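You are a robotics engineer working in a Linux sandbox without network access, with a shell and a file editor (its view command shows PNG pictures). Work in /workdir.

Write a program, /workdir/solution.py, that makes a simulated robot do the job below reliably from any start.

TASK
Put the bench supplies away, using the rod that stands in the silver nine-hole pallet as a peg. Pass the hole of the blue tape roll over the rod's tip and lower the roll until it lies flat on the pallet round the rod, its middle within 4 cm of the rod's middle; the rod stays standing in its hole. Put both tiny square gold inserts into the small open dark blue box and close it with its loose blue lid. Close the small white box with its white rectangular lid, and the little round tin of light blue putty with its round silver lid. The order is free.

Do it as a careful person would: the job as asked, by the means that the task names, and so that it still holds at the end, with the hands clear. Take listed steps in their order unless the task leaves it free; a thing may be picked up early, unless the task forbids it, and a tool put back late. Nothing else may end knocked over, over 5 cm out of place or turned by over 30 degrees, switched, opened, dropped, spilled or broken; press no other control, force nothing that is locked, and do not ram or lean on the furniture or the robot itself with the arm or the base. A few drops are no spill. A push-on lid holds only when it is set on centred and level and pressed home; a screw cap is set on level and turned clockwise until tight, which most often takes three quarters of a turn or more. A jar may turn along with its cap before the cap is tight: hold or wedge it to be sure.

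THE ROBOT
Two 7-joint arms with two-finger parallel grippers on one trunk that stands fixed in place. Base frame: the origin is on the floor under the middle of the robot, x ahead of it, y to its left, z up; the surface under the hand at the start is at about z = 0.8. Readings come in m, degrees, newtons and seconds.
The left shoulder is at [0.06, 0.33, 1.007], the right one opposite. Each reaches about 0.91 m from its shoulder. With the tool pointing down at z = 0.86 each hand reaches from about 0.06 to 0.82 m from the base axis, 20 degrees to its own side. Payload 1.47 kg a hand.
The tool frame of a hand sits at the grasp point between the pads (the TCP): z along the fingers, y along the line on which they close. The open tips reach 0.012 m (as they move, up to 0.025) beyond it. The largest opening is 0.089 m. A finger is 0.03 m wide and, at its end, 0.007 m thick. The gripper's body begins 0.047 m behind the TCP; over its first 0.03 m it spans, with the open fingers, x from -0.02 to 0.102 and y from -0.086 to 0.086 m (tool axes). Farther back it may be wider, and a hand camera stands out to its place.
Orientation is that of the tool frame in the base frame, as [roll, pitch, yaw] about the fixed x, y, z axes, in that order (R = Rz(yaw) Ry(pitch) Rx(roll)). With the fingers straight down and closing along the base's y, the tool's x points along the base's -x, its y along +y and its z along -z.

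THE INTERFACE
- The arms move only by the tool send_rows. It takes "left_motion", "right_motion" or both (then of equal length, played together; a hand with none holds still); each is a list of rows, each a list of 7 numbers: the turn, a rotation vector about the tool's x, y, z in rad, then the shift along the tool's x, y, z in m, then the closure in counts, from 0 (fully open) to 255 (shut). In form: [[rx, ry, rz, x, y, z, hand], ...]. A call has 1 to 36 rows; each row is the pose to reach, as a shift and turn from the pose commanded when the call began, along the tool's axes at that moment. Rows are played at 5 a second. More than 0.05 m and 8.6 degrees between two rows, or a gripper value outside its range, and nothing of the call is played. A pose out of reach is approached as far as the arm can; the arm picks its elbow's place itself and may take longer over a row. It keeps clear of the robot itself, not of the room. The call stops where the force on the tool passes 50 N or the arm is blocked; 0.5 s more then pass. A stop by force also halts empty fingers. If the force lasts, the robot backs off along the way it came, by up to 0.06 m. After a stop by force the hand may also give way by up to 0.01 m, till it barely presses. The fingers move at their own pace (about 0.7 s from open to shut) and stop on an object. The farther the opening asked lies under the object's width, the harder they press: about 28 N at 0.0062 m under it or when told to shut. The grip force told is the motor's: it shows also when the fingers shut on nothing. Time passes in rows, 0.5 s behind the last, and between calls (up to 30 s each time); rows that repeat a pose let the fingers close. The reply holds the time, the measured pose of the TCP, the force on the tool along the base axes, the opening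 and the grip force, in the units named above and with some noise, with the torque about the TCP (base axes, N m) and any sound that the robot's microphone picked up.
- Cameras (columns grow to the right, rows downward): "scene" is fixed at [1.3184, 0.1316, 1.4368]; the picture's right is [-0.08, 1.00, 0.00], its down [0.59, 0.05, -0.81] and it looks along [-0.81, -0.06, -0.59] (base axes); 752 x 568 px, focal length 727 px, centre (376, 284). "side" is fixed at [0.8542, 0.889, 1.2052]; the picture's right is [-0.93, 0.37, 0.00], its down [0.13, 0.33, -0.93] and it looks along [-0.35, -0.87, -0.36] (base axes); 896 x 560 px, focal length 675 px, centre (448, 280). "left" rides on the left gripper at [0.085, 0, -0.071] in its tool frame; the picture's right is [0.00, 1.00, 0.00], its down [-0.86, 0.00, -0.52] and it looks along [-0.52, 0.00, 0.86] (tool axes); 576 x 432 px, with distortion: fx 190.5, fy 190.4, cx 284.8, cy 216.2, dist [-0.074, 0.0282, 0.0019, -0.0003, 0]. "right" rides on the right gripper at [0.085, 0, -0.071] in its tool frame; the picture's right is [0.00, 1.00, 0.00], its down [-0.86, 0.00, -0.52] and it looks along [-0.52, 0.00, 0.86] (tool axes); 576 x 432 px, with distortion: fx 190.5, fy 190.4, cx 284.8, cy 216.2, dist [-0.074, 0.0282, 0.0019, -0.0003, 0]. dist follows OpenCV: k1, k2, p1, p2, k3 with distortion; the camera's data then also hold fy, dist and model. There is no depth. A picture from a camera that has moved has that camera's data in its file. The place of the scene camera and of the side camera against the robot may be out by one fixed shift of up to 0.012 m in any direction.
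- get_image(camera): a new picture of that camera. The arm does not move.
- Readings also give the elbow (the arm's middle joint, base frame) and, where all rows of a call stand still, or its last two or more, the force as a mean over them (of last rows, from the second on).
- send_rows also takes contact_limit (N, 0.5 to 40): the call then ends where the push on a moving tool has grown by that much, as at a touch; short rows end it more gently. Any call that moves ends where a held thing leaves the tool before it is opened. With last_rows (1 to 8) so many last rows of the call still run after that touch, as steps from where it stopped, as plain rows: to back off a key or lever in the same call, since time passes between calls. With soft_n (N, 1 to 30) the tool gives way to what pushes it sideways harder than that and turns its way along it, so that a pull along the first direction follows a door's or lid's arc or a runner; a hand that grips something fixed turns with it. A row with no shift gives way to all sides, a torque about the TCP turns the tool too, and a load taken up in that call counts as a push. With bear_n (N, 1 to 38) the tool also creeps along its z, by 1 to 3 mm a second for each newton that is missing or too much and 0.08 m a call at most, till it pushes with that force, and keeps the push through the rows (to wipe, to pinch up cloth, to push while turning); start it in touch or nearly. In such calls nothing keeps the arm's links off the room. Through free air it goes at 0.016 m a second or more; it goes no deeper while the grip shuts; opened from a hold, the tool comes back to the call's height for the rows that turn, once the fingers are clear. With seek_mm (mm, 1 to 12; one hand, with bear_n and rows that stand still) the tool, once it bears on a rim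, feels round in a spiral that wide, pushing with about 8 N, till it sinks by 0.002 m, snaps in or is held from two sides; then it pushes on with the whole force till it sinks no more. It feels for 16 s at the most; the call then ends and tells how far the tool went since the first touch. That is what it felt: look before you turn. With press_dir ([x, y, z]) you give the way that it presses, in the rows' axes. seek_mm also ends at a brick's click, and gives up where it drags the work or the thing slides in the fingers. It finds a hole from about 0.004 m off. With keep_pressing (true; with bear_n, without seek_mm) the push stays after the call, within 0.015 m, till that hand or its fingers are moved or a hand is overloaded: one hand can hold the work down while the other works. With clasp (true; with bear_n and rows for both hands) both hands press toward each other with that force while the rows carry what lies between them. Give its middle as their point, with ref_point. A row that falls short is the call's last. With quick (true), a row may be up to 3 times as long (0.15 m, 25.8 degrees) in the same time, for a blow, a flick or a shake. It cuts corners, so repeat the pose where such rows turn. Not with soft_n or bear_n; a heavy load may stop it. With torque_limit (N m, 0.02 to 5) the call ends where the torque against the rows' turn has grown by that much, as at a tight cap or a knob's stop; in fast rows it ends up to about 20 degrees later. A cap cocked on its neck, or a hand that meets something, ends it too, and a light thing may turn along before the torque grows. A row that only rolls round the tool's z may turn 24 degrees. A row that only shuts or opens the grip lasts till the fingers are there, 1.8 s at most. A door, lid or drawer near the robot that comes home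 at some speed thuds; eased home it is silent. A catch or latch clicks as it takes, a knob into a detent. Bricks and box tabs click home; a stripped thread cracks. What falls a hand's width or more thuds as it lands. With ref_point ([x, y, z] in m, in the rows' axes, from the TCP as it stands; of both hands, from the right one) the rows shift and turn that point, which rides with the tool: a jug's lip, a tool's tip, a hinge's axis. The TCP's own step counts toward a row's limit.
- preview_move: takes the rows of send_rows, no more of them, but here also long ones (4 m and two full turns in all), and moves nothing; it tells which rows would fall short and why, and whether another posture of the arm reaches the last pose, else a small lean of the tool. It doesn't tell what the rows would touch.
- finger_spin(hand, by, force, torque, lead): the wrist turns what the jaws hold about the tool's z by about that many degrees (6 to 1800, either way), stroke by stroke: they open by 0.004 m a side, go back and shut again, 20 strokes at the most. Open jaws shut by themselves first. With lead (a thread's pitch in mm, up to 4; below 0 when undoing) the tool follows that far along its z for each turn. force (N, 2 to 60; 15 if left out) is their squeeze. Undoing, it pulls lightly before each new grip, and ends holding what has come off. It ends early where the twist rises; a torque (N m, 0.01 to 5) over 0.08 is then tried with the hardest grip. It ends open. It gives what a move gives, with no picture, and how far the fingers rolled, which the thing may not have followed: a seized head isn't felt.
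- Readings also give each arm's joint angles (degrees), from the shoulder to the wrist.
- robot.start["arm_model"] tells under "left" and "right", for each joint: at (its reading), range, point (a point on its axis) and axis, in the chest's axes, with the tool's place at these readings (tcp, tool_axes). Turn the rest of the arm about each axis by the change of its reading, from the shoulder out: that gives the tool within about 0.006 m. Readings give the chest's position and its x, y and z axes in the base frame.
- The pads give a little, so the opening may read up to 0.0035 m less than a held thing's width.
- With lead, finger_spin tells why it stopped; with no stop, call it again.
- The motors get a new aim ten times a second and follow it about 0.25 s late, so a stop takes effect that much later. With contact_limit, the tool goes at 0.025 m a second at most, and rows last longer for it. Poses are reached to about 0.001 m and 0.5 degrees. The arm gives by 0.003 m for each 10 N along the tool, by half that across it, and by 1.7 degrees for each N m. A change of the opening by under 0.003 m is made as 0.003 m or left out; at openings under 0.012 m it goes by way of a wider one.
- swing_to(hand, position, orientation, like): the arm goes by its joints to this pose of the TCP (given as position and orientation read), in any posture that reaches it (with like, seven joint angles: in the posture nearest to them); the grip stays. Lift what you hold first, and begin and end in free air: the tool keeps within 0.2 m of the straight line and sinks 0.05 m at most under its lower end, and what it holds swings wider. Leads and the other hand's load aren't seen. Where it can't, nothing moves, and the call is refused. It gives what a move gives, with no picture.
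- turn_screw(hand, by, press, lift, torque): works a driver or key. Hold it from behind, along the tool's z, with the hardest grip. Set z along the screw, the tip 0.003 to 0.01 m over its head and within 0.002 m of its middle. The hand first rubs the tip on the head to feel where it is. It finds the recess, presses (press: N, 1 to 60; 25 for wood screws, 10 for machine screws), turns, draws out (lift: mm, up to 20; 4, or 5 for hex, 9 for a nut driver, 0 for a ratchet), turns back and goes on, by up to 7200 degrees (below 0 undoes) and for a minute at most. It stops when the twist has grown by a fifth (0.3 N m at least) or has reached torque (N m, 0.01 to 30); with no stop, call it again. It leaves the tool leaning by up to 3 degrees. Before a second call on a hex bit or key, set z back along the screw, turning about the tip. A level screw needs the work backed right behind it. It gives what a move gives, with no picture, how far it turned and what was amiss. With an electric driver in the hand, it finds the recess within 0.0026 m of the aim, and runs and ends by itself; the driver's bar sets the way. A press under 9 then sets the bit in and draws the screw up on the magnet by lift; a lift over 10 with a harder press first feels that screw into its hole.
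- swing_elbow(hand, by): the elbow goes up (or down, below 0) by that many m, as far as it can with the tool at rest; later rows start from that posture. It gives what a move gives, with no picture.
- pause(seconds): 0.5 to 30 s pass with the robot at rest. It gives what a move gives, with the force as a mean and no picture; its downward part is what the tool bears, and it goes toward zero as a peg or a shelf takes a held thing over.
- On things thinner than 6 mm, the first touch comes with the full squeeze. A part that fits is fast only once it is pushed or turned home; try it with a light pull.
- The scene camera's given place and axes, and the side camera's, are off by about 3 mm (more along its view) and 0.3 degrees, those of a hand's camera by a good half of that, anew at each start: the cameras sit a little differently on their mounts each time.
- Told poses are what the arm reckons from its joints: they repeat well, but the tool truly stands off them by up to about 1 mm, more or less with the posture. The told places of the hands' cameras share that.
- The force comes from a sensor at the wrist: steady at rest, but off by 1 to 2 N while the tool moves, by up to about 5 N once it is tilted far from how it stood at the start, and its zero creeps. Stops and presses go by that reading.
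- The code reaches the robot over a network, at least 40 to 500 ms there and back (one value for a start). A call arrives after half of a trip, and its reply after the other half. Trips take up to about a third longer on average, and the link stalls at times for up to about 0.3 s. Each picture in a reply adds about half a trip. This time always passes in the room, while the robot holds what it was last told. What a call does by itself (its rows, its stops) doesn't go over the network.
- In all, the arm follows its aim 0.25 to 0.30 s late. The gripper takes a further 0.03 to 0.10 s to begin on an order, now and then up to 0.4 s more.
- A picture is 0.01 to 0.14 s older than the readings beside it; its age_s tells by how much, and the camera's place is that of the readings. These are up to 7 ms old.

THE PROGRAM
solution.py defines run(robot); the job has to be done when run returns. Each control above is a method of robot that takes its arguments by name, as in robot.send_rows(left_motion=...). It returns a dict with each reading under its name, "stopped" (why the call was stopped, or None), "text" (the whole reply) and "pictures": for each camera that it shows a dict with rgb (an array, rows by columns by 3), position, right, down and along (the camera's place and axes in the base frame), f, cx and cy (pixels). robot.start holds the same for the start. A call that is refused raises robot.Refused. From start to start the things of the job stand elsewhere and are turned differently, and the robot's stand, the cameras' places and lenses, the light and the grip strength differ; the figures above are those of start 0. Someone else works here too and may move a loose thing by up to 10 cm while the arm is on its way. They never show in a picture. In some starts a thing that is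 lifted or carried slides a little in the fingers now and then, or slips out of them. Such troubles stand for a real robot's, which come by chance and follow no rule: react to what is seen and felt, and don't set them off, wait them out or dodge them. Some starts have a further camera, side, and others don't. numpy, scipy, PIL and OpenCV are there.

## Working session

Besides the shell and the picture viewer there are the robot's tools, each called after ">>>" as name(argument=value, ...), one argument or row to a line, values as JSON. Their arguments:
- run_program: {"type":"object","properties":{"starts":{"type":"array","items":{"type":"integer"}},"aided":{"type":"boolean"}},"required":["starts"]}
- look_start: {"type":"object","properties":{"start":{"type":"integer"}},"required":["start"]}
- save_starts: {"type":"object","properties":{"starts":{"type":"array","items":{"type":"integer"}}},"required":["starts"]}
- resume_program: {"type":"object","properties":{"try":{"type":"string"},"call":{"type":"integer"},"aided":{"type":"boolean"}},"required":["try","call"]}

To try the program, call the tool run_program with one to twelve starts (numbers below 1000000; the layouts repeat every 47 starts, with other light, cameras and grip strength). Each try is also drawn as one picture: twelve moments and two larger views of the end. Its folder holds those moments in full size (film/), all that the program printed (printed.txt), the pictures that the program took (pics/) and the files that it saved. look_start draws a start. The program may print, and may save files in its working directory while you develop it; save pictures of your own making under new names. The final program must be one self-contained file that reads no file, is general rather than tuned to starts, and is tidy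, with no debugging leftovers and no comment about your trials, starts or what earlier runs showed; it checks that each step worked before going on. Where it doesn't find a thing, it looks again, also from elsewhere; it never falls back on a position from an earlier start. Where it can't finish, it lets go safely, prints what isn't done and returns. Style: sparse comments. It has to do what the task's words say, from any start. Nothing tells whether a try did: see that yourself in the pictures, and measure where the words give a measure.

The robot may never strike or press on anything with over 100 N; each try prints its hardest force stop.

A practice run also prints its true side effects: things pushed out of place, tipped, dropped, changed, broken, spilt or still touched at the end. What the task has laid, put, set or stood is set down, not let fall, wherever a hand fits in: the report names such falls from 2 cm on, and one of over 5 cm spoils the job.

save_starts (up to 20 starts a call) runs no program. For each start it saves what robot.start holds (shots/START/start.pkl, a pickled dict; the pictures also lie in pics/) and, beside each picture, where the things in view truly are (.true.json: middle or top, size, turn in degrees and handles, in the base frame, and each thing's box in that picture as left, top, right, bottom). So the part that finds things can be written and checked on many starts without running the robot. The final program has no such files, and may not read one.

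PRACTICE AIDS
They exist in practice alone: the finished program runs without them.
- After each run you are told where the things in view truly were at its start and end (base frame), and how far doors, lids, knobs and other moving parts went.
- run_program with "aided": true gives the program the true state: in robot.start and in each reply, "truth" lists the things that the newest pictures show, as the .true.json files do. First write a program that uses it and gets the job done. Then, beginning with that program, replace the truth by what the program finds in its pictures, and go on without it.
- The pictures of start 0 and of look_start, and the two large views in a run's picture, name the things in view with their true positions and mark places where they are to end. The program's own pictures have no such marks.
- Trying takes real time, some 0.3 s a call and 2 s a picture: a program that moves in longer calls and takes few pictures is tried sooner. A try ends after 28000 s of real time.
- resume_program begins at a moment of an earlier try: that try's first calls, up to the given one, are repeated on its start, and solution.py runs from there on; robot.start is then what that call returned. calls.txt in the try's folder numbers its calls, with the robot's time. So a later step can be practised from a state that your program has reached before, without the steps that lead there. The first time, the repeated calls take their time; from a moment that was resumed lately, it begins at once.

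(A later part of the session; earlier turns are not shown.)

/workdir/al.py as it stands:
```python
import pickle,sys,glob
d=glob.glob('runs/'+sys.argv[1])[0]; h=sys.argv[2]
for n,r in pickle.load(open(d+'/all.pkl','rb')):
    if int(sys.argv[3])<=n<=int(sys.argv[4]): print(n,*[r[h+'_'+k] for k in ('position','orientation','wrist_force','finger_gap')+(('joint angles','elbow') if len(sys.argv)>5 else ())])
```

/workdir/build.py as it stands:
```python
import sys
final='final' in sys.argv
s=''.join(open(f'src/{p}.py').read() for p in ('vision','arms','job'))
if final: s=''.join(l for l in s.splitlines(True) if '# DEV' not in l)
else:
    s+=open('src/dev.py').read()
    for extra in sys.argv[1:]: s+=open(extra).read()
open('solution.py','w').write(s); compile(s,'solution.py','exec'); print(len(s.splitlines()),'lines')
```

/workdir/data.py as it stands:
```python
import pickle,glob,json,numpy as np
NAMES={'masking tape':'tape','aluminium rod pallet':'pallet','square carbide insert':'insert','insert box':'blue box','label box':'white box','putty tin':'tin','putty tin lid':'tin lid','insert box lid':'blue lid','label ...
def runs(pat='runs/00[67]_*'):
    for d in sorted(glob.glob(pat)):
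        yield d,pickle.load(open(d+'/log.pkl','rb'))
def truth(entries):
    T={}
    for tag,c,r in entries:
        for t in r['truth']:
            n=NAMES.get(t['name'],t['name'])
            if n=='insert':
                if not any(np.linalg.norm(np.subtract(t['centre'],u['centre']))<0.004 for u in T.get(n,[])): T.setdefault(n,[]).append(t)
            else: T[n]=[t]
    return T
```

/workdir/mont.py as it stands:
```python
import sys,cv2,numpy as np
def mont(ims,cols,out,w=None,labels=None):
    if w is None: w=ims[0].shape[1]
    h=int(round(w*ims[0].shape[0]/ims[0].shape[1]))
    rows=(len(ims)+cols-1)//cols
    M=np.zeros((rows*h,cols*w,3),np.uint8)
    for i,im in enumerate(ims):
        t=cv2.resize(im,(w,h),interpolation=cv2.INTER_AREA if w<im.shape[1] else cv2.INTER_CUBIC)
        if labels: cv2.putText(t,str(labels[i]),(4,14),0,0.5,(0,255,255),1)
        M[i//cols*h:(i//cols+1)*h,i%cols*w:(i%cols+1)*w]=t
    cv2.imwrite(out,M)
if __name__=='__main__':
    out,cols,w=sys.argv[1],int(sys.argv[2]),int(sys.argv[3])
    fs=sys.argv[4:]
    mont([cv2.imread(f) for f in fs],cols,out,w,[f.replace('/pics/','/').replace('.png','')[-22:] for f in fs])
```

```bash
cd /workdir && cat src/job.py
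```

```text
# ---------------------------------------------------------------- holds and places

CRUISE = BENCH + 0.06
RELEASE = 0.009
LEANS = (0, 8, 16, 24, 32, 42, 52)
LIDS = {"white lid": ("white box", 0.01), "blue lid": ("blue box", 0.01),
        "tin lid": ("putty tin", 0.0045)}  # what it closes, and how deep it sinks over the rim


@dataclass(frozen=True, eq=False)
class Hold:
    held: Thing   # in the tool frame
    width: float
    spare: float  # from the finger tips down to the thing's underside
    cost: float

    @property
    def opening(self):
        return self.width + (0.011 if self.held.kind is INSERT else 0.016)


@lru_cache(maxsize=None)
def holds(kind):
    """Ways to have a level thing between the finger tips."""
    spare = kind.size[2] * (0.2 if kind.size[2] > 0.01 else 0.1)
    depth = kind.size[2] - spare
    if kind is TAPE:
        grips = [(0.0208, 0, 0, side * 0.0455) for side in (1, -1)]
    elif kind is INSERT:
        grips = [(kind.size[0], 0, ahead, 0) for ahead in (0, 0.008, -0.008)]
    else:
        grips = [(kind.size[0], 90, 0, 0), (kind.size[1], 0, 0, 0)][:2 if kind.period else 1]
    ways = []
    for (width, yaw, ahead, beside), lean in product(grips, LEANS):
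        pose = Pose(np.zeros(3), 0, lean)
        pad = pose.to_room(np.array(list(product(
            np.linspace(-0.015, 0.015, 61), [0], finger_reach(width) - np.linspace(0, 0.03, 61)))))
        lowest = pad[:, 2].min()
        centre = pad[pad[:, 2] < lowest + depth, 0].mean()
        thing = Thing.resting(kind, (centre + ahead, beside), yaw, lowest - spare)
        if not (ahead and lean):
            cost = (lean / 30) ** 2 + 50 * abs(ahead) + 10 * width
            ways.append(Hold(pose.take(thing), width, spare, cost))
    return ways


def level_poses(arm, held, goal, askew=0):
    """Tool poses that have the held thing level, and placed and turned like the goal."""
    up = held.axes[:, 2]
    lean = np.degrees(np.arctan2(up[0], -up[2]))
    period = held.kind.period or 20
    heading = goal.yaw + askew - bearing(tool_axes(0, lean) @ held.axes[:, 0])
    heading = nearest_angle(heading if held.kind.period else 0, arm.azimuth(goal.middle), period)
    count = 180 // period
    return [Pose.bringing(held.middle, goal.middle, heading + k * period, lean)
            for k in range(-count, count + 1)]


def grasp_options(thing, arm, held):
    askew = (0, 14, -14, 28, -28) if thing.kind is INSERT else (0,)
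    return [((turn / 20) ** 2, pose) for turn in askew
            for pose in level_poses(arm, held, thing, turn)]


def lid_options(box, arm, held):
    goal = Thing.resting(held.kind, box.middle, box.yaw, box.top)
    return [(0, pose) for pose in level_poses(arm, held, goal)]


def insert_options(box, arm, held):
    """Over the middle of the box, with the finger tips as deep in its mouth as they fit."""
    options, fingers = [], gripper_points(0.022)
    first = nearest_angle(box.yaw, arm.azimuth(box.middle), 30)
    for turn, lean in product(range(-90, 91, 30), LEANS):
        pose = Pose.bringing(held.middle, box.middle, first + turn, lean)
        points = pose.to_room(np.r_[fingers, held.corners])
        pose = pose.lifted(lift_needed(points, [box], 0.002, over=0.001))
        fall = pose.to_room(held.middle)[2] - held.kind.size[2] / 2 - box.bottom - box.kind.wall
        if fall < 0.048:
            options.append((ramp(fall, 0.038, 0.048) ** 2 * 2, pose))
    return options


def tape_options(pallet, rod, arm, held):
    """Round the rod, and set in from it toward the middle of the pallet."""
    inward = bearing(pallet.middle - rod.middle)
    places = [rod.middle + spin(inward + turn)[:, 0] * 0.016 for turn in (0, 50, -50)]
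    return [(0.2 * (k > 0), pose) for k, place in enumerate(places)
            for pose in level_poses(arm, held, Thing.resting(TAPE, place, on=pallet.top))]


# ---------------------------------------------------------------- the job

SURVEY = np.array([(0.5, -0.3), (0.7, -0.3), (0.7, -0.07), (0.7, 0.16), (0.5, 0.16), (0.5, -0.07)])


def mistakable(found, known):
    """Whether a sighting is rather a part of a known thing, or lies inside the blue box."""
    if found.kind is INSERT and known.kind is BLUE_BOX:
        return apart(found.middle, known.middle) < 0.02
    return (found.kind.tint == known.kind.tint and known.top > found.bottom + 0.003
            and apart(found.middle, known.middle) < 0.4 * (found.kind.size[0] + known.kind.size[0]))


class Job:
    def __init__(self, robot):
        self.robot = robot
        readings = dict(robot.start)
        self.arms = [Arm(robot, readings, name) for name in ("right", "left")]
        self.things = {}
        self.rod_hole = None
        self.area = None
        self.survey_shifts = cycle(np.array([(0, 0), (0.1, 0.12), (-0.05, -0.04), (0.14, 0)]))
        self.known_bench = []
        self.blocked = []
        self.carried = {}  # where each thing that has been in a hand left it
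        self.put_away = set()

    @property
    def rods(self):
        """The rod, or as long as its hole isn't known, one for every hole."""
        holes = HOLES if self.rod_hole is None else [self.rod_hole]
        return [rod_in(self.things["pallet"], hole) for hole in holes if "pallet" in self.things]

    def obstacles(self, *but):
        return [thing for name, thing in self.things.items() if name not in but] + self.rods

    # -------------------------------------------- getting about

    def clear_of_things(self, arm, pose, floor=BENCH, margin=0.015):
        points = pose.to_room(arm.body())
        return pose.lifted(max(0, lift_needed(points, self.obstacles(), margin, floor, 0.01)))

    def route(self, arm, goal):
        arm.keep_elbow_up()
        way = [arm.pose, *arm.pose.steps_to(goal, 0.025)]
        far = not arm.pose.near(goal, 0.06, 20)
        points = np.array([pose.to_room(arm.body(0.025)) for pose in way])
        lift = lift_needed(points, self.obstacles(), 0.025 if far else 0.012,
                           CRUISE if far else BENCH, 0.015 if far else 0.008)
        straight = np.array([pose.position[2] for pose in way])
        heights = ndimage.grey_dilation(straight + np.maximum(lift, 0),
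                                        structure=np.array([-0.06, -0.03, 0, 0, 0, -0.03, -0.06]))
        if lift.max() > 0:
            way = [pose.lifted(by) for pose, by in zip(way, heights - straight)]
            arm.follow([*way, goal])
        else:
            arm.move(goal)

    def rest(self, arm):
        if not arm.pose.near(arm.rest, 0.02, 10):
            if arm.pose.position[2] < 1.04:
                way = np.linspace(arm.pose.numbers, arm.rest.numbers, 3)[1]
                self.route(arm, Pose(np.r_[way[:2], 1.08], *way[3:]))
            arm.swing_to_rest()

    def travel(self, arm, goal):
        for other in self.arms:
            if other is not arm:
                self.rest(other)
        self.route(arm, goal)

    # -------------------------------------------- finding things

    def nearest_arm(self, point):
        return min(self.arms, key=lambda arm: apart(arm.shoulder, point))

    def view_from_above(self, arm, point, twist=0, height=1.075):
        eye = np.r_[point[:2], height]
        for _ in range(30):
            pose = Pose.bringing(CAMERA, eye, arm.azimuth(eye) + twist, 0 if twist else 20)
            if arm.stretch(pose) < 0.61:
                break
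            eye[:2] += 0.02 * (arm.shoulder - eye)[:2]
        self.travel(arm, self.clear_of_things(arm, pose))
        return arm.look()

    def fixed_views(self):
        return [View(self.robot.get_image(camera=camera)["pictures"][camera])
                for camera in ("scene", "side") if camera in self.robot.start["pictures"]]

    def recognise(self, name, views, centre, radius, levels=(BENCH,)):
        """Note the thing's place if a hand's view plainly shows it within the radius."""
        kind = KINDS[name]
        guesses = [guess for on in levels for guess in search(kind, views, centre, radius, on)]
        for guess in sorted(guesses, key=lambda guess: -guess.match)[:8]:
            found = confirm(guess, views, 0.8)
            if found and not any(mistakable(found, thing) for thing in self.obstacles(name)):
                self.things[name] = found
                return True
        return False

    def levels(self, name):
        """Heights of what a fallen thing may lie on."""
        if name not in self.carried:
            return [BENCH]
        return sorted({BENCH, BENCH + 0.022} | {
            round(thing.top, 3) for other, thing in self.things.items()
            if other != name and apart(thing.middle, self.carried[name]) < 0.12})

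    def survey(self):
        for arm in self.arms:
            self.rest(arm)
        views = self.fixed_views()
        if self.area is None:
            first = views + [arm.look() for arm in self.arms]
            guesses = [guess.middle for kind in KINDS.values() if kind is not INSERT
                       for guess in search(kind, first, (0.45, 0), 0.75, count=3)[:1]]
            self.area = spin(np.clip(bearing(np.median(guesses or [UP], axis=0)), -50, 50))
        spots = (SURVEY + next(self.survey_shifts)) @ self.area[:2, :2].T
        for arm in self.arms:
            arm.opening = GAPS[-1]
            mine = [spot for spot in spots if self.nearest_arm(spot) is arm]
            views += [self.view_from_above(arm, spot) for spot in mine]
            if mine:
                middle = (np.mean(mine, axis=0) + 0.45 * self.area[:2, 0]) / 2
                views += [self.view_from_above(arm, middle, twist) for twist in (70, -70)]
        for name in KINDS:
            if name not in self.things and name not in self.put_away:
                self.recognise(name, views, 0.6 * self.area[:, 0], 0.7, self.levels(name))
        marks = [thing for thing in self.things.values() if thing.bottom < BENCH + 0.002]
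        for arm in self.arms:
            calibrate(arm.mount, marks, [view for view in views if view.mount is arm.mount])
        for name, thing in self.things.items():
            self.things[name] = confirm(thing, views, 0.8) or thing
        self.known_bench += [thing.middle[:2] for thing in self.things.values()]
        if "pallet" in self.things and self.rod_hole is None:
            self.rod_hole = HOLES[np.argmax([rod_contrast(rod, views) for rod in self.rods])]
        note_things(self, "survey")  # DEV

    def notice(self, view, wanted):
        """Bring the things in view up to date; tells whether the wanted one is among them."""
        missed = []
        for name, thing in self.things.items():
            close = apart(thing.middle, view.eye) < 0.2 and view.shows(thing.corners).mean() > 0.8
            if close or name == wanted:
                found = confirm(thing, [view])
                self.things[name] = found or thing
                if not found:
                    missed.append(name)
        for name in list(missed):
            thing = self.things[name]
            if self.recognise(name, [view], thing.middle, 0.13, [thing.bottom]):
                note("moved", name, apart(thing.middle, self.things[name].middle))  # DEV
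                missed.remove(name)
        return wanted not in missed

    def watch(self, arm, name):
        """Look until the thing is seen to lie still; tells whether it was."""
        for _ in range(6):
            before = self.things[name]
            if not self.notice(arm.look(), name):
                note("unseen", name)  # DEV
                return False
            if apart(before.middle, self.things[name].middle) < 0.003:
                return True
        return False

    def look_around(self, name, arm):
        """Look for a thing from several sides of the place where it was last."""
        place, views = self.things[name].middle, []
        for twist in (0, 60, -60):
            views.append(self.view_from_above(arm, place, twist, 1.04))
            if name not in self.carried and self.notice(views[-1], name):
                return
        if not self.recognise(name, views, place, 0.25, self.levels(name)):
            del self.things[name]
            raise Trouble(f"the {name} is not to be seen")
        note("refound", name, self.things[name].middle, self.things[name].match)  # DEV

    def find(self, *names):
        if not all(name in self.things for name in names):
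            self.survey()
        for name in names:
            if name not in self.things:
                raise Trouble(f"the {name} was not found")

    # -------------------------------------------- choosing poses

    def cheapest(self, arm, options, gap, obstacles):
        """The best of the (cost, pose) options for reach, free room and the way there."""
        other = next(other for other in self.arms if other is not arm)
        here, body, ranked = arm.pose, gripper_points(round(gap, 3)), []
        for cost, pose in options:
            cost += arm.strain(pose) + 0.3 * (not here.near(pose, 0.15, 6))
            cost += 4 * ramp(apart(pose.position, other.rest.position), 0.28, 0.14) ** 2
            cost += 3 * sum(pose.near(failed, 0.004, 10) for failed in self.blocked)
            ranked.append((cost, pose))
        best = (np.inf, None)
        for cost, pose in sorted(ranked, key=lambda option: option[0]):
            if cost >= best[0]:
                break
            points = pose.to_room(body)
            near = [thing for thing in obstacles if apart(thing.middle, pose.position) < 0.4]
            room = clearance(points, near)
            rise = lift_needed(points, near, 0.02, CRUISE, 0.015)
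            cost += 5 * ramp(room, 0.014, 0) ** 2 + 0.3 * arm.strain(pose.lifted(max(rise, 0.02)), 0.655)
            if room > 0.002 and cost < best[0]:
                best = (cost, pose)
        return best

    def choose_grasp(self, name, target, places):
        """The arm, hold and pose that serve best both for taking the thing and for placing it."""
        thing, grasps, best = self.things[name], [], (np.inf, None)
        for arm, hold in product(self.arms, holds(KINDS[name])):
            cost, pose = self.cheapest(arm, grasp_options(thing, arm, hold.held), hold.opening,
                                       self.obstacles(name))
            grasps.append((cost + hold.cost, arm, hold, pose))
        for cost, arm, hold, pose in sorted(grasps, key=lambda grasp: grasp[0]):
            if cost >= best[0]:
                break
            cost += self.cheapest(arm, places(arm, hold.held), hold.width + RELEASE,
                                  self.obstacles(name, target))[0]
            if cost < best[0]:
                best = (cost, (arm, hold, pose))
        return best[1]

    def bench_options(self, toward, arm, held):
        """Free places on the bench, the nearer to a point the better."""
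        hull = cv2.convexHull(np.float32(self.known_bench))
        grid = np.mgrid[-0.2:0.21:0.04, -0.2:0.21:0.04].reshape(2, -1).T + toward[:2]
        free = [spot for spot in raised(grid, BENCH)
                if cv2.pointPolygonTest(hull, spot[:2], True) > 0.02
                and all(apart(spot, thing.middle) > 0.7 * (thing.kind.size[1] + held.kind.size[1])
                        for thing in self.things.values())]
        return [(20 * apart(spot, toward), pose)
                for spot in sorted(free, key=lambda spot: apart(spot, toward))[:8]
                for pose in level_poses(arm, held, Thing.resting(held.kind, spot, arm.azimuth(spot)))]

    # -------------------------------------------- taking and bringing

    def fetch(self, name, target, places):
        """Take the thing with a hand that can also place it, if need be by way of the other."""
        seen = False
        for _ in range(8):
            grasp = self.choose_grasp(name, target, places)
            if not grasp:
                self.hand_across(name, target)
                seen = False
                continue
            arm, hold, pose = grasp
            arm.opening = hold.opening
            height = 0.045 if arm.stretch(pose.lifted(0.045)) < 0.635 else 0.025
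            above = self.clear_of_things(arm, pose.lifted(height))
            if seen and arm.pose.near(above, 0.02, 8):
                note("grasp", name, arm.name, pose.numbers, hold.width, hold.held.middle)  # DEV
                self.route(arm, above)
                self.take(name, arm, hold, pose)
                return arm
            self.travel(arm, above)
            seen = self.watch(arm, name)
            if not seen:
                self.look_around(name, arm)
        raise Trouble(f"the {name} could not be brought into view")

    def hand_across(self, name, target):
        ends = [self.things[end].middle for end in (name, target or name)]
        if self.nearest_arm(ends[0]) is self.nearest_arm(ends[1]):
            raise Trouble(f"no hand gets at the {name} and its place")
        between = np.array([0.5, 0.05 * self.nearest_arm(ends[1]).side])
        self.set_down(name, self.fetch(name, None, partial(self.bench_options, between)), between)

    def take(self, name, arm, hold, pose):
        if arm.feel(pose.lifted(0.004)):
            self.blocked.append(pose)
            raise Trouble(f"something is in the way at the {name}")
        before = self.things[name]
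        thing = refine(before, [arm.look()])
        note("   close", thing.match, thing.middle - before.middle)  # DEV
        if thing.match < 0.45 or apart(thing.middle, before.middle) > 0.005:
            raise Trouble(f"the {name} is not between the fingers")
        swing = finger_reach(hold.width) - finger_reach(arm.read("finger_gap"))
        height = hold.spare + swing * np.cos(np.radians(pose.lean))
        pose = pose.shifted((thing.middle - before.middle) * [0.5, 0.5, 0])
        if arm.feel(pose.lifted(-height - 0.004), 0.001, 2.5):
            note("   touch", arm.pose.position[2] + height - pose.position[2])  # DEV
            pose = pose.lifted(arm.pose.position[2] + height - pose.position[2])
        arm.move(pose, 0.002)
        arm.grip(0)
        note("   gap", arm.read("finger_gap"), "mount", arm.mount)  # DEV
        if not -0.004 < arm.read("finger_gap") - hold.width < 0.006:
            self.blocked.append(pose)
            raise Trouble(f"the fingers did not get the {name}")
        ahead = arm.pose.take(self.things.pop(name)).middle[0]
        arm.held = replace(hold.held, middle=np.array([ahead, *hold.held.middle[1:]]))

    def bring(self, arm, target, places, lookout):
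        """Carry the load near its place; gives the pose for that as the target is seen now."""
        seen = False
        for _ in range(8):
            _, pose = self.cheapest(arm, places(arm, arm.held), arm.read("finger_gap") + RELEASE,
                                    self.obstacles(target))
            if not pose:
                raise Trouble(f"this hold does not get at the {target}")
            stand = self.clear_of_things(arm, pose.shifted(spin(pose.heading) @ lookout))
            if seen and arm.pose.near(stand, 0.015, 8):
                note("place", target, pose.numbers, "held", arm.held.middle, arm.held.match)  # DEV
                note_place(self, arm, target)  # DEV
                return pose
            self.travel(arm, stand)
            seen = self.watch(arm, target)
            if not seen:
                self.look_around(target, arm)
        raise Trouble(f"the {target} could not be brought into view")

    def let_go(self, name, arm):
        self.things[name] = arm.pose.carry(arm.held)
        self.carried[name] = self.things[name].middle
        self.withdraw(arm)

    def withdraw(self, arm):
        if arm.gripping:
            arm.grip(min(arm.read("finger_gap") + RELEASE, GAPS[-1]))
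        arm.move(self.clear_of_things(arm, arm.pose.lifted(0.015), CRUISE), 0.015)

    def set_down(self, name, arm, toward):
        for _ in range(3):
            _, pose = self.cheapest(arm, self.bench_options(toward, arm, arm.held),
                                    arm.read("finger_gap") + RELEASE, self.obstacles())
            if not pose:
                break
            self.travel(arm, self.clear_of_things(arm, pose, CRUISE))
            if not arm.feel(pose.lifted(0.01)):
                break
            self.blocked.append(pose)
        arm.feel(arm.pose.lifted(BENCH - 0.01 - arm.pose.carry(arm.held).bottom), 0.0015)
        self.let_go(name, arm)
        laid = self.things[name]
        self.things[name] = Thing.resting(laid.kind, laid.middle, laid.yaw)

    def recover(self, name):
        """Leave both hands empty and clear, and know where the thing is."""
        for arm in self.arms:
            if arm.held and arm.gripping:
                with suppress(Trouble, self.robot.Refused):
                    self.set_down(name, arm, arm.pose.position)
            if arm.held and not arm.gripping:
                load, arm.held = arm.pose.carry(arm.held), None
                self.things[name] = Thing.resting(load.kind, load.middle, load.yaw)
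                self.carried[name] = load.middle
                arm.move(arm.pose.lifted(0.03))
                arm.opening = GAPS[-1]
                self.look_around(name, arm)
            elif not arm.held and not arm.pose.near(arm.rest, 0.02, 10):
                self.withdraw(arm)

    # -------------------------------------------- the steps

    def put_lid_on(self, name):
        target, depth = LIDS[name]

        def places(arm, held):
            return lid_options(self.things[target], arm, held)

        self.find(name, target)
        arm = self.fetch(name, target, places)
        for _ in range(4):
            on_rim = self.bring(arm, target, places, (-0.045, 0, 0.02))
            if not arm.held.match:
                raise Trouble(f"the {name} has shifted in the fingers")
            self.route(arm, self.clear_of_things(arm, on_rim.lifted(0.02)))
            if self.seat(arm, on_rim, depth):
                del self.things[target]
                self.put_away |= {name, target}
                return self.let_go(name, arm)
            arm.move(arm.pose.lifted(depth + 0.012), 0.005)
        raise Trouble(f"the {name} does not go on")

    def seat(self, arm, on_rim, depth):
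        """Lower the lid, feel for the fit if it meets the rim, and press it home."""
        def sunk():
            return on_rim.position[2] - arm.pose.position[2]

        if arm.feel(on_rim.lifted(0.005)) or not arm.feel(on_rim.lifted(-depth - 0.004), 0.001):
            note("lid missed", sunk())  # DEV
            return False
        note("lid sunk", sunk())  # DEV
        if sunk() < 0.4 * depth and arm.press(14, seek_mm=3):
            note("home by seek", sunk())  # DEV
            return True
        return sunk() > 0.4 * depth and any(arm.press(force) for force in (12, 19, 27))

    def put_insert_in(self, name):
        def places(arm, held):
            return insert_options(self.things["blue box"], arm, held)

        self.find(name, "blue box")
        arm = self.fetch(name, "blue box", places)
        for _ in range(4):
            pose = self.bring(arm, "blue box", places, (-0.015, 0, 0.025))
            self.route(arm, self.clear_of_things(arm, pose.lifted(0.02)))
            arm.feel(pose, 0.002, 2.5)
            box = refine(self.things["blue box"], [arm.look()])
            note("insert", arm.pose.position[2] - pose.position[2], arm.pose.to_room(arm.held.middle) - box.middle, box.match)  # DEV
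            if (box.match > 0.5 and arm.pose.near(pose, 0.004, 3)
                    and apart(box.middle, arm.pose.to_room(arm.held.middle)) < 0.004):
                break
            arm.move(arm.pose.lifted(0.025), 0.01)
        else:
            raise Trouble(f"the {name} could not be brought over the box")
        self.let_go(name, arm)
        del self.things[name]
        view = self.view_from_above(arm, box.middle, height=1.0)
        self.notice(view, "blue box")
        note("gold", gold_inside(self.things["blue box"], view))  # DEV
        if self.recognise(name, [view], box.middle, 0.15):
            raise Trouble(f"the {name} lies beside the box")
        self.put_away.add(name)

    def put_tape_on(self, name):
        def places(arm, held):
            return tape_options(self.things["pallet"], self.rods[0], arm, held)

        self.find(name, "pallet")
        if not self.tape_lies_right():
            arm = self.fetch(name, "pallet", places)
            for _ in range(3):
                pose = self.bring(arm, "pallet", places, (-0.04, 0, 0.095))
                self.route(arm, pose.lifted(0.092))
                if not arm.feel(pose.lifted(0.015)) and arm.feel(pose.lifted(-0.01), 0.0015):
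                    break
                note("tape missed", arm.pose.position[2] - pose.position[2])  # DEV
                arm.move(pose.lifted(0.095), 0.015)
            else:
                raise Trouble(f"the {name} does not go over the rod")
            note("tape", arm.pose.position[2] - pose.position[2])  # DEV
            self.let_go(name, arm)
            pallet = self.things["pallet"]
            self.things[name] = Thing.resting(TAPE, self.things[name].middle, on=pallet.top)
            if not self.notice(self.view_from_above(arm, self.things[name].middle), name):
                self.look_around(name, arm)
        if not self.tape_lies_right():
            raise Trouble(f"the {name} does not lie round the rod")
        self.put_away.add(name)

    def tape_lies_right(self):
        tape, pallet = self.things["tape roll"], self.things["pallet"]
        return (abs(tape.bottom - pallet.top) < 0.005
                and apart(tape.middle, self.rods[0].middle) < 0.037)

    def attempt(self, step, name):
        try:
            step(name)
            note("DONE", name)  # DEV
        except (Trouble, self.robot.Refused) as trouble:
            print(f"{name}: {trouble}")
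            with suppress(Trouble, self.robot.Refused):
                self.recover(name)


def run(robot):
    job = Job(robot)
    inserts = {"first insert", "second insert"}
    steps = {"white lid": job.put_lid_on, "tin lid": job.put_lid_on,
             "first insert": job.put_insert_in, "second insert": job.put_insert_in,
             "blue lid": job.put_lid_on, "tape roll": job.put_tape_on}
    for _, name, _ in product(range(3), steps, range(3)):
        if name not in job.put_away and (name != "blue lid" or inserts <= job.put_away):
            job.attempt(steps[name], name)
    for arm in job.arms:
        with suppress(Trouble, robot.Refused):
            job.rest(arm)
    left = [name for name in steps if name not in job.put_away]
    print("Not done: " + ", ".join(left) if left else "All is put away.")
```

```bash
cd /workdir; cat rt.py; cat ed.py; python3 build.py
```

```text
import sys,pickle,json,glob,os
exec(open('solution.py').read().split('# ---- development only')[0])
def note(*a): pass
from mont import mont
from data import NAMES
np.set_printoptions(precision=1,suppress=True,linewidth=200)
def picture(d,n,c):
    f=[x for x in sorted(glob.glob(d+'/pics/*.png')) if '/000_' not in x][[x[0] for x in looks(d)].index(n)][:-4]; j=json.load(open(f+'.json'))
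    p={k:np.array(v) if isinstance(v,list) else v for k,v in j.items()}; p['rgb']=cv2.imread(f+'.png')[:,:,::-1].copy(); return p
def rpose(r,c):
    o=r[c+'_orientation']; return Pose(np.array(r[c+'_position']),o[2],-o[1],o[0])
def looks(d): return pickle.load(open(d+'/looks.pkl','rb'))
def view(d,n,c,r,mount=None,mask=True):
    if c in('scene','side'): return View(picture(d,n,c))
    v=View(picture(d,n,c),np.zeros(6) if mount is None else mount)
    for b in gripper_blocks(r[c+'_finger_gap'])[:9*mask]: v.hide(rpose(r,c).to_room(np.array(list(product(*b.T)))))
    return v
def draw(v,things,scale=1,box=None,at=None):
    im=v.picture['rgb'][:,:,::-1].copy()
    im=cv2.resize(im,None,fx=scale,fy=scale,interpolation=cv2.INTER_CUBIC)
    for t in things:
        _,px,n=v.outline(t)
        for a,b in zip(px,n):
            if abs(a).max()<2000: cv2.circle(im,tuple(int(x) for x in (a+.5)*scale),1,(0,255,0),-1)
    if box is not None: im=cv2.getRectSubPix(im,(box*scale,box*scale),tuple(float(x) for x in ((v.project(things[0].middle) if at is None else np.array(at))+.5)*scale))
    return im
if __name__=='__main__':
    d=glob.glob('runs/'+sys.argv[1])[0]; a,b=int(sys.argv[2]),int(sys.argv[3])
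    L=[x for x in looks(d) if a<=x[0]<=b][:12]; crop=len(sys.argv)>4
    ims=[picture(d,n,c)['rgb'][:,:,::-1] for n,c,r in L]
    mont([i[90:300,148:428] if crop else i for i in ims],min(len(L),4 if crop else 3),'v/a.png',400 if crop else 520,[x[0] for x in L])
class Fake:
    class Refused(Exception): pass
    def __init__(s,k): s.start=pickle.load(open(f'shots/{k}/start.pkl','rb'))
def survey_views(d): 
    L=looks(d); n=int([l for l in open(d+'/notes.txt') if 'survey' in l][0].split()[0])
    return [view(d,*x) for x in L if x[0]<=n]
def edit(f,*pairs):
    s=open(f).read()
    for a,b in pairs:
        if isinstance(a,tuple):
            i=s.index(a[0]); j=s.index(a[1],i) if a[1] else len(s); s=s[:i]+b+s[j:]
        else:
            assert s.count(a)==1,(a,s.count(a)); s=s.replace(a,b)
    open(f,'w').write(s)
1346 lines
```

>>> run_program(
  starts=[1,6,23],
  aided=true,
)

```text
start 1: the program ran to its end; ended at 365 s after 187 calls; force stops 0; side effects: none; picture: runs/010_start1/film.png
truly, at the start (base frame, m): masking tape middle [0.679, 0.055, 0.812], turned -129.0 degrees; aluminium rod pallet middle [0.432, -0.284, 0.833], turned -155.0 degrees; square carbide insert middle [0.732, 0.274, 0.802], turned -29.0 degrees; insert box middle [0.496, 0.148, 0.823], turned 17.0 degrees; square carbide insert middle [0.547, 0.108, 0.802], turned 123.0 degrees; label box middle [0.675, 0.173, 0.822], turned -107.0 degrees; putty tin middle [0.511, -0.079, 0.806], turned 80.0 degrees; carbide rod blank middle [0.448, -0.23, 0.894], turned -155.0 degrees; label box lid middle [0.42, 0.166, 0.806], turned 180.0 degrees; insert box lid middle [0.42, 0.296, 0.806], turned 180.0 degrees; putty tin lid middle [0.42, 0.036, 0.803], turned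 180.0 degrees; felt oiling block middle [0.44, 0.45, 0.812], turned -165.0 degrees; ruby tipped master pin middle [0.43, -0.43, 0.852], turned 180.0 degrees
truly, at the end (base frame, m): masking tape middle [0.445, -0.245, 0.877], turned -108.0 degrees; aluminium rod pallet middle [0.432, -0.284, 0.833], turned -155.0 degrees; square carbide insert middle [0.503, 0.148, 0.809], turned 19.0 degrees; insert box middle [0.499, 0.147, 0.823], turned 17.0 degrees; square carbide insert middle [0.5, 0.147, 0.804], turned -163.0 degrees; label box middle [0.676, 0.173, 0.822], turned -107.0 degrees; putty tin middle [0.514, -0.078, 0.806], turned 76.0 degrees; carbide rod blank middle [0.448, -0.23, 0.894], turned -155.0 degrees; ruby tipped master pin middle [0.43, -0.43, 0.852], turned 180.0 degrees; master pin stand middle [0.43, -0.43, 0.82], turned 180.0 degrees; machine hatch door middle [0.44, -0.596, 1.366], slid to 0.0 (shut 0.0, open 0.37); felt oiling block middle [0.44, 0.45, 0.812], turned -165.0 degrees; insert box lid middle [0.499, 0.147, 0.843], turned -163.0 degrees; label box lid middle [0.676, 0.173, 0.84], turned -107.0 degrees; putty tin lid middle [0.514, -0.078, 0.81], turned 176.0 degrees; chuck jaw middle [0.4, -0.757, 1.145], slid to -0.0 (shut 0.0, open 0.003)
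truly, parts that move: machine hatch door slides from 0 (shut) to 370 (open) mm: 0 at the start, 0 to 0 on the way, 0 at the end; chuck jaw slides from 0 (shut) to 3 (open) mm: -0 at the start, -0 to -0 on the way, -0 at the end; demagnetiser lid turns from 0 (shut) to 105 (open) degrees: -0 at the start, -0 to -0 on the way, -0 at the end
All is put away.

start 6: the program ran to its end; ended at 308 s after 174 calls; force stops 0; side effects: none; picture: runs/010_start6/film.png
truly, at the start (base frame, m): masking tape middle [0.675, -0.289, 0.812], turned -80.0 degrees; aluminium rod pallet middle [0.486, -0.206, 0.833], turned -165.0 degrees; square carbide insert middle [0.794, 0.061, 0.802], turned 38.0 degrees; insert box middle [0.635, 0.107, 0.823], turned 115.0 degrees; square carbide insert middle [0.769, 0.122, 0.802], turned -8.0 degrees; label box middle [0.696, 0.179, 0.822], turned -157.0 degrees; putty tin middle [0.801, -0.008, 0.806], turned -59.0 degrees; carbide rod blank middle [0.511, -0.156, 0.894], turned -165.0 degrees; putty tin lid middle [0.47, -0.042, 0.803], turned 180.0 degrees; insert box lid middle [0.47, 0.218, 0.806], turned 180.0 degrees; label box lid middle [0.47, 0.088, 0.806], turned 180.0 degrees; ruby tipped master pin middle [0.48, -0.43, 0.852], turned 180.0 degrees; master pin stand middle [0.48, -0.43, 0.82], turned 180.0 degrees
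truly, at the end (base frame, m): masking tape middle [0.505, -0.169, 0.877], turned -42.0 degrees; aluminium rod pallet middle [0.486, -0.206, 0.833], turned -165.0 degrees; square carbide insert middle [0.634, 0.106, 0.804], turned 43.0 degrees; insert box middle [0.635, 0.104, 0.823], turned 114.0 degrees; square carbide insert middle [0.636, 0.106, 0.809], turned -71.0 degrees; label box middle [0.694, 0.177, 0.822], turned -157.0 degrees; putty tin middle [0.803, -0.004, 0.806], turned -53.0 degrees; carbide rod blank middle [0.511, -0.156, 0.894], turned -165.0 degrees; ruby tipped master pin middle [0.48, -0.43, 0.852], turned 180.0 degrees; master pin stand middle [0.48, -0.43, 0.82], turned 180.0 degrees; machine hatch door middle [0.49, -0.596, 1.366], slid to 0.0 (shut 0.0, open 0.37); felt oiling block middle [0.49, 0.45, 0.812], turned -165.0 degrees; insert box lid middle [0.635, 0.104, 0.843], turned 114.0 degrees; label box lid middle [0.694, 0.177, 0.84], turned -157.0 degrees; measuring spindle middle [0.45, -0.77, 1.124], turned to 0.0 degrees (shut 0.0, open 360.0)
truly, parts that move: machine hatch door slides from 0 (shut) to 370 (open) mm: 0 at the start, 0 to 0 on the way, 0 at the end; measuring spindle turns from 0 (shut) to 360 (open) degrees: 0 at the start, 0 to 0 on the way, 0 at the end; mode switch turns from 0 (shut) to 60 (open) degrees: 0 at the start, 0 to 0 on the way, 0 at the end
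All is put away.

start 23: the program ran to its end; ended at 266 s after 181 calls; force stops 0; side effects: none; picture: runs/010_start23/film.png
truly, at the start (base frame, m): masking tape middle [0.781, -0.219, 0.812], turned 49.0 degrees; aluminium rod pallet middle [0.725, 0.01, 0.833], turned 91.0 degrees; square carbide insert middle [0.722, 0.108, 0.802], turned -34.0 degrees; insert box middle [0.779, 0.263, 0.823], turned 163.0 degrees; square carbide insert middle [0.859, 0.285, 0.802], turned -102.0 degrees; label box middle [0.54, 0.183, 0.822], turned 106.0 degrees; putty tin middle [0.536, -0.077, 0.806], turned -108.0 degrees; machine hatch door middle [0.49, -0.646, 1.366], slid to 0.0 (shut 0.0, open 0.37); measuring spindle middle [0.45, -0.82, 1.124], turned to 0.0 degrees (shut 0.0, open 360.0); ruby tipped master pin middle [0.48, -0.48, 0.852], turned 180.0 degrees; master pin stand middle [0.48, -0.48, 0.82], turned 180.0 degrees; label box lid middle [0.47, 0.145, 0.806], turned 180.0 degrees; insert box lid middle [0.47, 0.275, 0.806], turned 180.0 degrees; putty tin lid middle [0.47, 0.015, 0.803], turned 180.0 degrees; felt oiling block middle [0.49, 0.4, 0.812], turned -165.0 degrees; optics carriage middle [0.45, -0.959, 1.22], slid to -0.0 (shut 0.0, open -0.05)
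truly, at the end (base frame, m): masking tape middle [0.751, -0.028, 0.877], turned 51.0 degrees; aluminium rod pallet middle [0.725, 0.01, 0.833], turned 91.0 degrees; square carbide insert middle [0.786, 0.263, 0.809], turned -104.0 degrees; insert box middle [0.78, 0.263, 0.823], turned 163.0 degrees; square carbide insert middle [0.779, 0.26, 0.804], turned -107.0 degrees; label box middle [0.639, 0.19, 0.822], turned 102.0 degrees; putty tin middle [0.537, -0.078, 0.806], turned -108.0 degrees; ruby tipped master pin middle [0.48, -0.48, 0.852], turned 180.0 degrees; felt oiling block middle [0.49, 0.4, 0.812], turned -165.0 degrees; master pin stand middle [0.48, -0.48, 0.82], turned 180.0 degrees; rubber stamp middle [0.5, 0.55, 0.839], turned -100.0 degrees; label box lid middle [0.639, 0.19, 0.84], turned 102.0 degrees; machine hatch door middle [0.49, -0.646, 1.366], slid to 0.0 (shut 0.0, open 0.37); putty tin lid middle [0.537, -0.078, 0.81], turned -176.0 degrees; bench brush middle [0.717, 0.497, 0.822], turned -160.0 degrees
truly, parts that move: machine hatch door slides from 0 (shut) to 370 (open) mm: 0 at the start, 0 to 0 on the way, 0 at the end; measuring spindle turns from 0 (shut) to 360 (open) degrees: 0 at the start, 0 to 0 on the way, 0 at the end; optics carriage slides from 0 (shut) to -50 (open) mm: -0 at the start, -0 to -0 on the way, -0 at the end; station power selector turns from 0 (shut) to 60 (open) degrees: 60 at the start, 60 to 60 on the way, 60 at the end; demag button slides from 0 (shut) to 4 (open) mm: -0 at the start, -0 to -0 on the way, -0 at the end; reset button slides from 0 (shut) to 4 (open) mm: -0 at the start, -0 to -0 on the way, -0 at the end; stop button slides from 0 (shut) to 4 (open) mm: -0 at the start, -0 to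 -0 on the way, -0 at the end; demagnetiser lid turns from 0 (shut) to 105 (open) degrees: -0 at the start, -0 to -0 on the way, -0 at the end
All is put away.
```

```bash
cd /workdir && cat runs/010_start1/notes.txt | cut -c1-260; for s in 6 23; do echo == $s; grep -E '>>|PRINT|moved|unseen|refit|refound|missed|lid sunk|gold|end cpu|MISSING' runs/010_start$s/notes.txt | cut -c1-220; done
```

```text
 40  66.4 survey pallet 0.83 4mm; tape roll 1.00 1mm; white box 0.98 1mm; blue box 1.00 1mm; putty tin 1.00 2mm; white lid 0.96 2mm; blue lid 1.00 1mm; tin lid 0.93 1mm; first insert 1.00 1mm; second insert 1.00 1mm; rod 0.00 2mm 
 43  84.4 grasp white lid left [.4194 .1663 .8241 .1149 .0000] .0570 [.0000 -.0000 .0178]
 47  90.0    close 1.000 [-.0002 -.0001 -.0002]
 48  94.0    touch -.0005
 50  97.4    gap .0565 mount [-.0018 -.0001 .0003 .0042 -.0010 -.0024]
 53 102.3 place white box [.6750 .1734 .8671 73.0 .0654] held [-.0003 .0002 .0180] .9898
 53 102.3    err load [-.0007 -.0001 -.0017] box [.0001 -.0001 -.0008] tilt 0 .2104
 56 108.4 lid sunk .0006
 57 124.5   >> send_rows {'bear_n': 14, 'seek_mm': 3} stopped in row 6 (left hand): it sank and bears again, or is held from two sides; the commanded pose is now the measured one {'the left tool went since the first touch': [-0.0004, 0.0003, -0.0097]}
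 58 125.5 home by seek .0104
 60 128.2 DONE white lid
 66 140.9 grasp tin lid right [.4175 .0343 .8235 40.0 .0000] .0460 [.0000 -.0000 .0206]
 70 146.5    close .9722 [-.0003 -.0006 -.0002]
 71 150.1    touch .0001
 73 153.2    gap .0447 mount [-.0008 .0028 .0008 .0067 .0019 -.0018]
 76 157.4 place putty tin [.5097 -.0811 .8349 40.0 -.0172] held [.0001 -.0010 .0207] .7307
 76 157.4    err load [-.0029 -.0001 -.0001] box [-.0023 .0002 -.0005] tilt 1 .2999
 79 164.0 lid sunk .0025
 84 171.6 DONE tin lid
 89 182.5 grasp first insert left [.5471 .1082 .8273 -56.4 8.0] .0127 [-.0045 -.0000 .0245]
 93 188.2    close 1.000 [.0000 -.0005 .0000]
 94 191.0    touch -.0004
 96 193.7    gap .0127 mount [-.0018 -.0001 .0003 .0042 -.0010 -.0024]
 99 198.4 place blue box [.4964 .1485 .8708 16.7 8.0] held [-.0052 .0001 .0245] .8558
 99 198.4    err load [-.0012 .0008 -.0007] box [-.0013 .0003 -.0004] tilt 0 .0833
103 204.3 insert .0012 [.0006 -.0001 .0246] .9864
108 211.2 gold .2625
108 211.2 DONE first insert
111 217.1 grasp second insert left [.7321 .2739 .8273 -29.1 8.0] .0127 [-.0045 -.0000 .0245]
115 222.7    close 1.000 [.0004 -.0002 .0000]
116 225.9    touch -.0008
118 228.4    gap .0127 mount [-.0018 -.0001 .0003 .0042 -.0010 -.0024]
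121 233.6 place blue box [.4970 .1487 .8705 16.7 8.0] held [-.0054 -.0000 .0244] .9056
121 233.6    err load [-.0003 .0001 -.0011] box [-.0008 .0004 -.0007] tilt 1 .2930
125 239.5 insert -.0000 [.0001 -.0001 .0230] .9161
130 246.4 gold .3225
130 246.4 DONE second insert
133 250.6 grasp blue lid left [.4190 .2965 .8246 .0442 .0000] .0510 [.0000 -.0000 .0189]
137 256.2    close 1.000 [-.0000 -.0001 -.0000]
138 260.1    touch .0001
140 263.7    gap .0508 mount [-.0018 -.0001 .0003 .0042 -.0010 -.0024]
143 268.1 place blue box [.4950 .1481 .8710 16.7 -.0002] held [.0001 -.0001 .0190] .9950
143 268.1    err load [-.0011 .0011 -.0013] box [-.0008 .0005 -.0004] tilt 0 .0002
146 274.1 lid sunk .0000
147 291.6   >> send_rows {'bear_n': 14, 'seek_mm': 3}  {'the left tool went since the first touch': [0.0016, -0.0015, -0.0002]}
152 297.1 place blue box [.4973 .1478 .8714 16.8 -.0099] held [-.0001 .0000 .0190] .9962
152 297.1    err load [-.0020 .0004 -.0007] box [-.0005 .0009 -.0001] tilt 0 .2899
155 304.9 lid sunk .0091
160 312.1 DONE blue lid
166 324.8 grasp tape roll right [.6881 .0089 .8343 20.0 24.0] .0208 [-.0043 -.0455 .0216]
170 330.6    close .9990 [-.0000 -.0000 -.0004]
171 334.7    touch -.0003
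173 337.7    gap .0213 mount [-.0008 .0028 .0008 .0067 .0019 -.0018]
177 344.9 place pallet [.4672 -.2840 .9023 40.0 23.8] held [-.0042 -.0463 .0213] .8398
177 344.9    err load [-.0026 .0007 -.0004] box [-.0059 .0020 .0031] tilt 0 .5238
180 354.6 tape -.0038
185 361.0 DONE tape roll
187 364.4 PRINT All is put away.
187 364.4 end cpu 19.6 elbow -.3339
== 6
 56 101.5 lid sunk .0004
 57 110.5   >> send_rows {'bear_n': 14, 'seek_mm': 3} stopped in row 6 (left hand): it sank and bears again, or is held from two sides; the commanded pose is now the measured one {'the left tool went since the first touc
 76 140.9 lid sunk .0002
 77 158.6   >> send_rows {'bear_n': 14, 'seek_mm': 3}  {'the left tool went since the first touch': [0.0005, 0.0032, -0.0002]}
 87 172.4   >> swing_elbow {}  {'left hand out of reach, approached as far as the arm can': 'row 1'}
 97 186.3    refit .4677 .0010 -> .4628 [.0015 .0009 -.0013] [.0000 -.6808 -.0000]
101 191.9    refit .7418 .0005 -> .7515 [.0035 .0006 -.0033] [.0000 .0164 -.0000]
106 197.9 gold .2500
128 228.6 gold .3050
144 256.0 lid sunk .0075
174 308.4 PRINT All is put away.
174 308.4 end cpu 19.6 elbow -.4001
== 23
 53  83.9 moved white box .0977
 61  94.4 lid sunk .0093
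 82 122.5 lid sunk .0023
101 148.8    refit .5205 .0021 -> .5471 [-.0005 .0005 .0025] [-.0000 -2.9 .0000]
105 153.7    refit .6847 .0016 -> .7002 [.0017 .0009 -.0005] [.0000 -4.1 -.0000]
110 158.7 gold .2475
135 191.1 gold .3900
151 217.2 lid sunk .0079
181 266.0 PRINT All is put away.
181 266.0 end cpu 17.8 elbow -.3311
```

View /workdir/runs/010_start23/film.png

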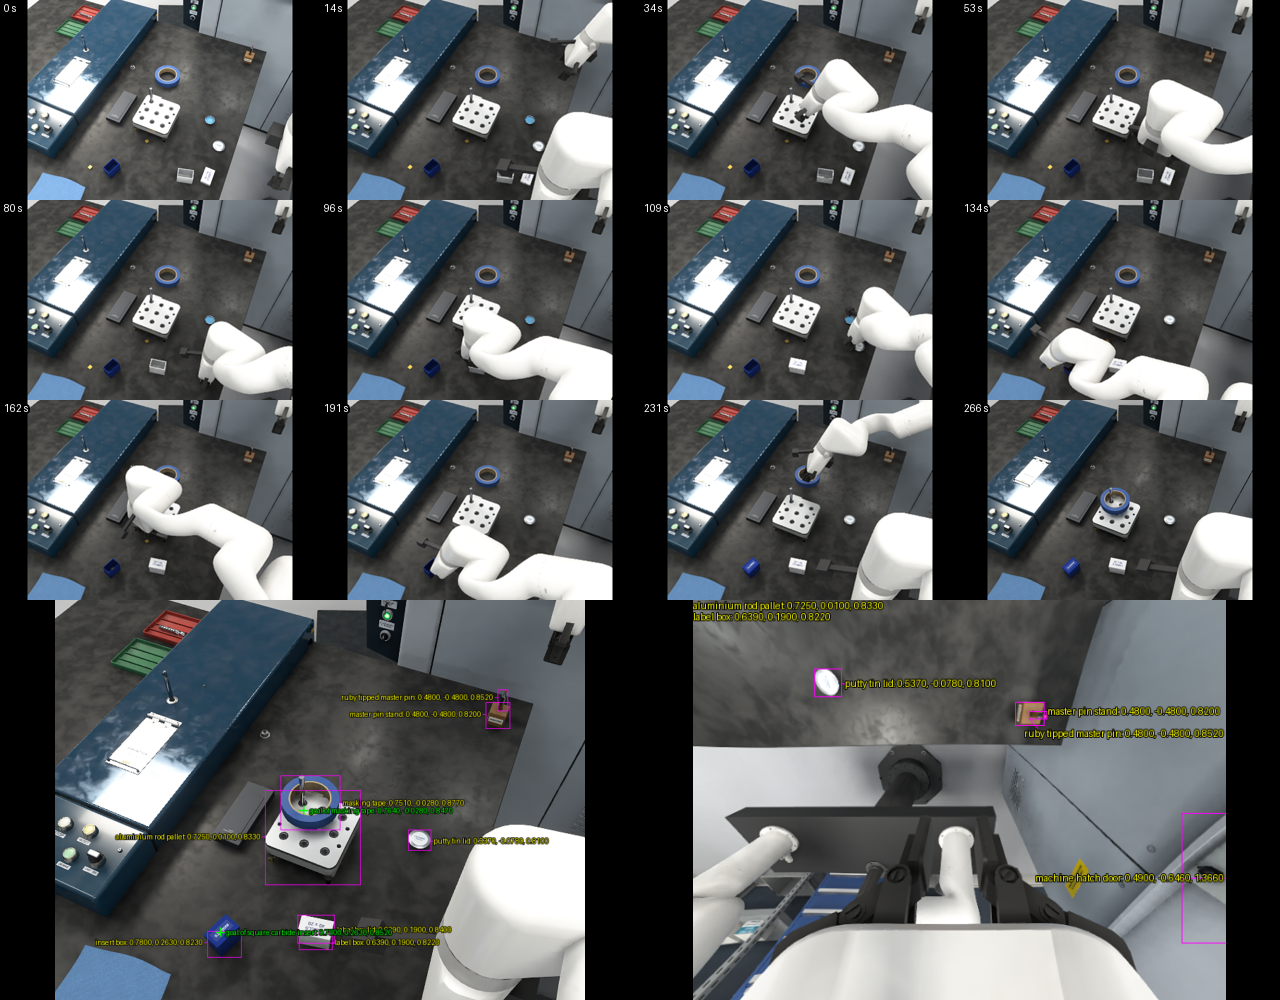

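```bash
cd /workdir && sed -n '10,24p' runs/010_start6/notes.txt | cut -c1-260; python3 al.py 010_start6 left 74 82; python3 al.py 010_start6 right 74 82; ls runs/010_start6 runs/010_start6/film
```

```text
 58 111.5 home by seek .0101
 60 114.0 DONE white lid
 63 119.2 grasp tin lid left [.4659 -.0394 .8276 -40.0 42.0] .0460 [-.0130 -.0000 .0216]
 67 124.4    close .8167 [.0003 .0000 -.0002]
 68 127.2    touch .0008
 70 130.0    gap .0444 mount [.0012 .0009 .0006 -.0012 -.0016 .0008]
 73 135.1 place putty tin [.7966 -.0068 .8396 -20.0 42.0] held [-.0134 .0002 .0219] .7326
 73 135.1    err load [.0005 -.0007 .0001] box [.0001 -.0006 -.0004] tilt 1 .2805
 76 140.9 lid sunk .0002
 77 158.6   >> send_rows {'bear_n': 14, 'seek_mm': 3}  {'the left tool went since the first touch': [0.0005, 0.0032, -0.0002]}
 83 167.0 DONE tin lid
 86 170.3 grasp first insert left [.7926 .0617 .8296 -37.4 32.0] .0127 [-.0128 -.0000 .0241]
 86 170.3 elbow [.2543 .0904 .1261]
 87 172.4   >> swing_elbow {}  {'left hand out of reach, approached as far as the arm can': 'row 1'}
 91 177.2    close 1.000 [.0001 -.0003 .0000]
74 [0.7971, -0.0069, 0.86] [179.7, -42.0, -19.7] [0.1, 0.0, -0.5] 0.0444
75 [0.7959, -0.0064, 0.844] [179.8, -42.0, -19.7] [-0.1, -0.5, -0.5] 0.0444
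76 [0.7968, -0.0074, 0.8394] [-179.7, -41.8, -20.1] [-0.1, -0.2, -0.1] 0.0444
77 [0.7977, -0.003, 0.8359] [-179.7, -42.5, -21.6] [-3.4, -0.5, 8.4] 0.0444
78 [0.7979, -0.0027, 0.836] [179.9, -42.6, -20.2] [0.8, -1.4, 6.0] 0.0444
79 [0.798, -0.0032, 0.8349] [179.8, -42.9, -20.2] [-2.5, 0.3, 10.9] 0.0444
80 [0.7982, -0.0032, 0.835] [179.8, -42.9, -20.2] [-0.1, -1.6, 7.8] 0.0444
81 [0.798, -0.0031, 0.8351] [179.8, -42.9, -20.2] [0.0, -0.4, -0.3] 0.0532
82 [0.7979, -0.0015, 0.8771] [180.0, -42.2, -19.9] [0.0, -0.4, -0.1] 0.0532
74 [0.4202, -0.3294, 1.1401] [180.0, -0.2, 0.0] [-0.2, 0.0, -0.1] 0.0888
75 [0.4201, -0.3295, 1.1401] [180.0, -0.2, -0.1] [-0.1, -0.1, 0.0] 0.0888
76 [0.4201, -0.3295, 1.1401] [180.0, -0.2, -0.1] [-0.1, -0.1, 0.0] 0.0888
77 [0.4198, -0.3296, 1.1402] [180.0, -0.2, -0.1] [0.0, -0.2, -0.1] 0.0888
78 [0.42, -0.3295, 1.1401] [180.0, -0.2, 0.0] [0.0, -0.3, -0.2] 0.0888
79 [0.4198, -0.3295, 1.1402] [180.0, -0.2, 0.0] [0.1, -0.3, -0.1] 0.0888
80 [0.4199, -0.3295, 1.1402] [180.0, -0.2, -0.1] [0.0, -0.1, -0.1] 0.0888
81 [0.4201, -0.3295, 1.1401] [180.0, -0.2, -0.1] [0.0, -0.2, -0.2] 0.0888
82 [0.4201, -0.3295, 1.1401] [180.0, -0.2, -0.1] [0.0, -0.2, -0.2] 0.0888
runs/010_start6:
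all.pkl
calls.txt
film
film.png
looks.pkl
notes.txt
pics
printed.txt
solution.py

runs/010_start6/film:
00_0s.png
01_16s.png
02_34s.png
03_54s.png
04_83s.png
05_102s.png
06_118s.png
07_159s.png
08_191s.png
09_224s.png
10_263s.png
11_308s.png
```

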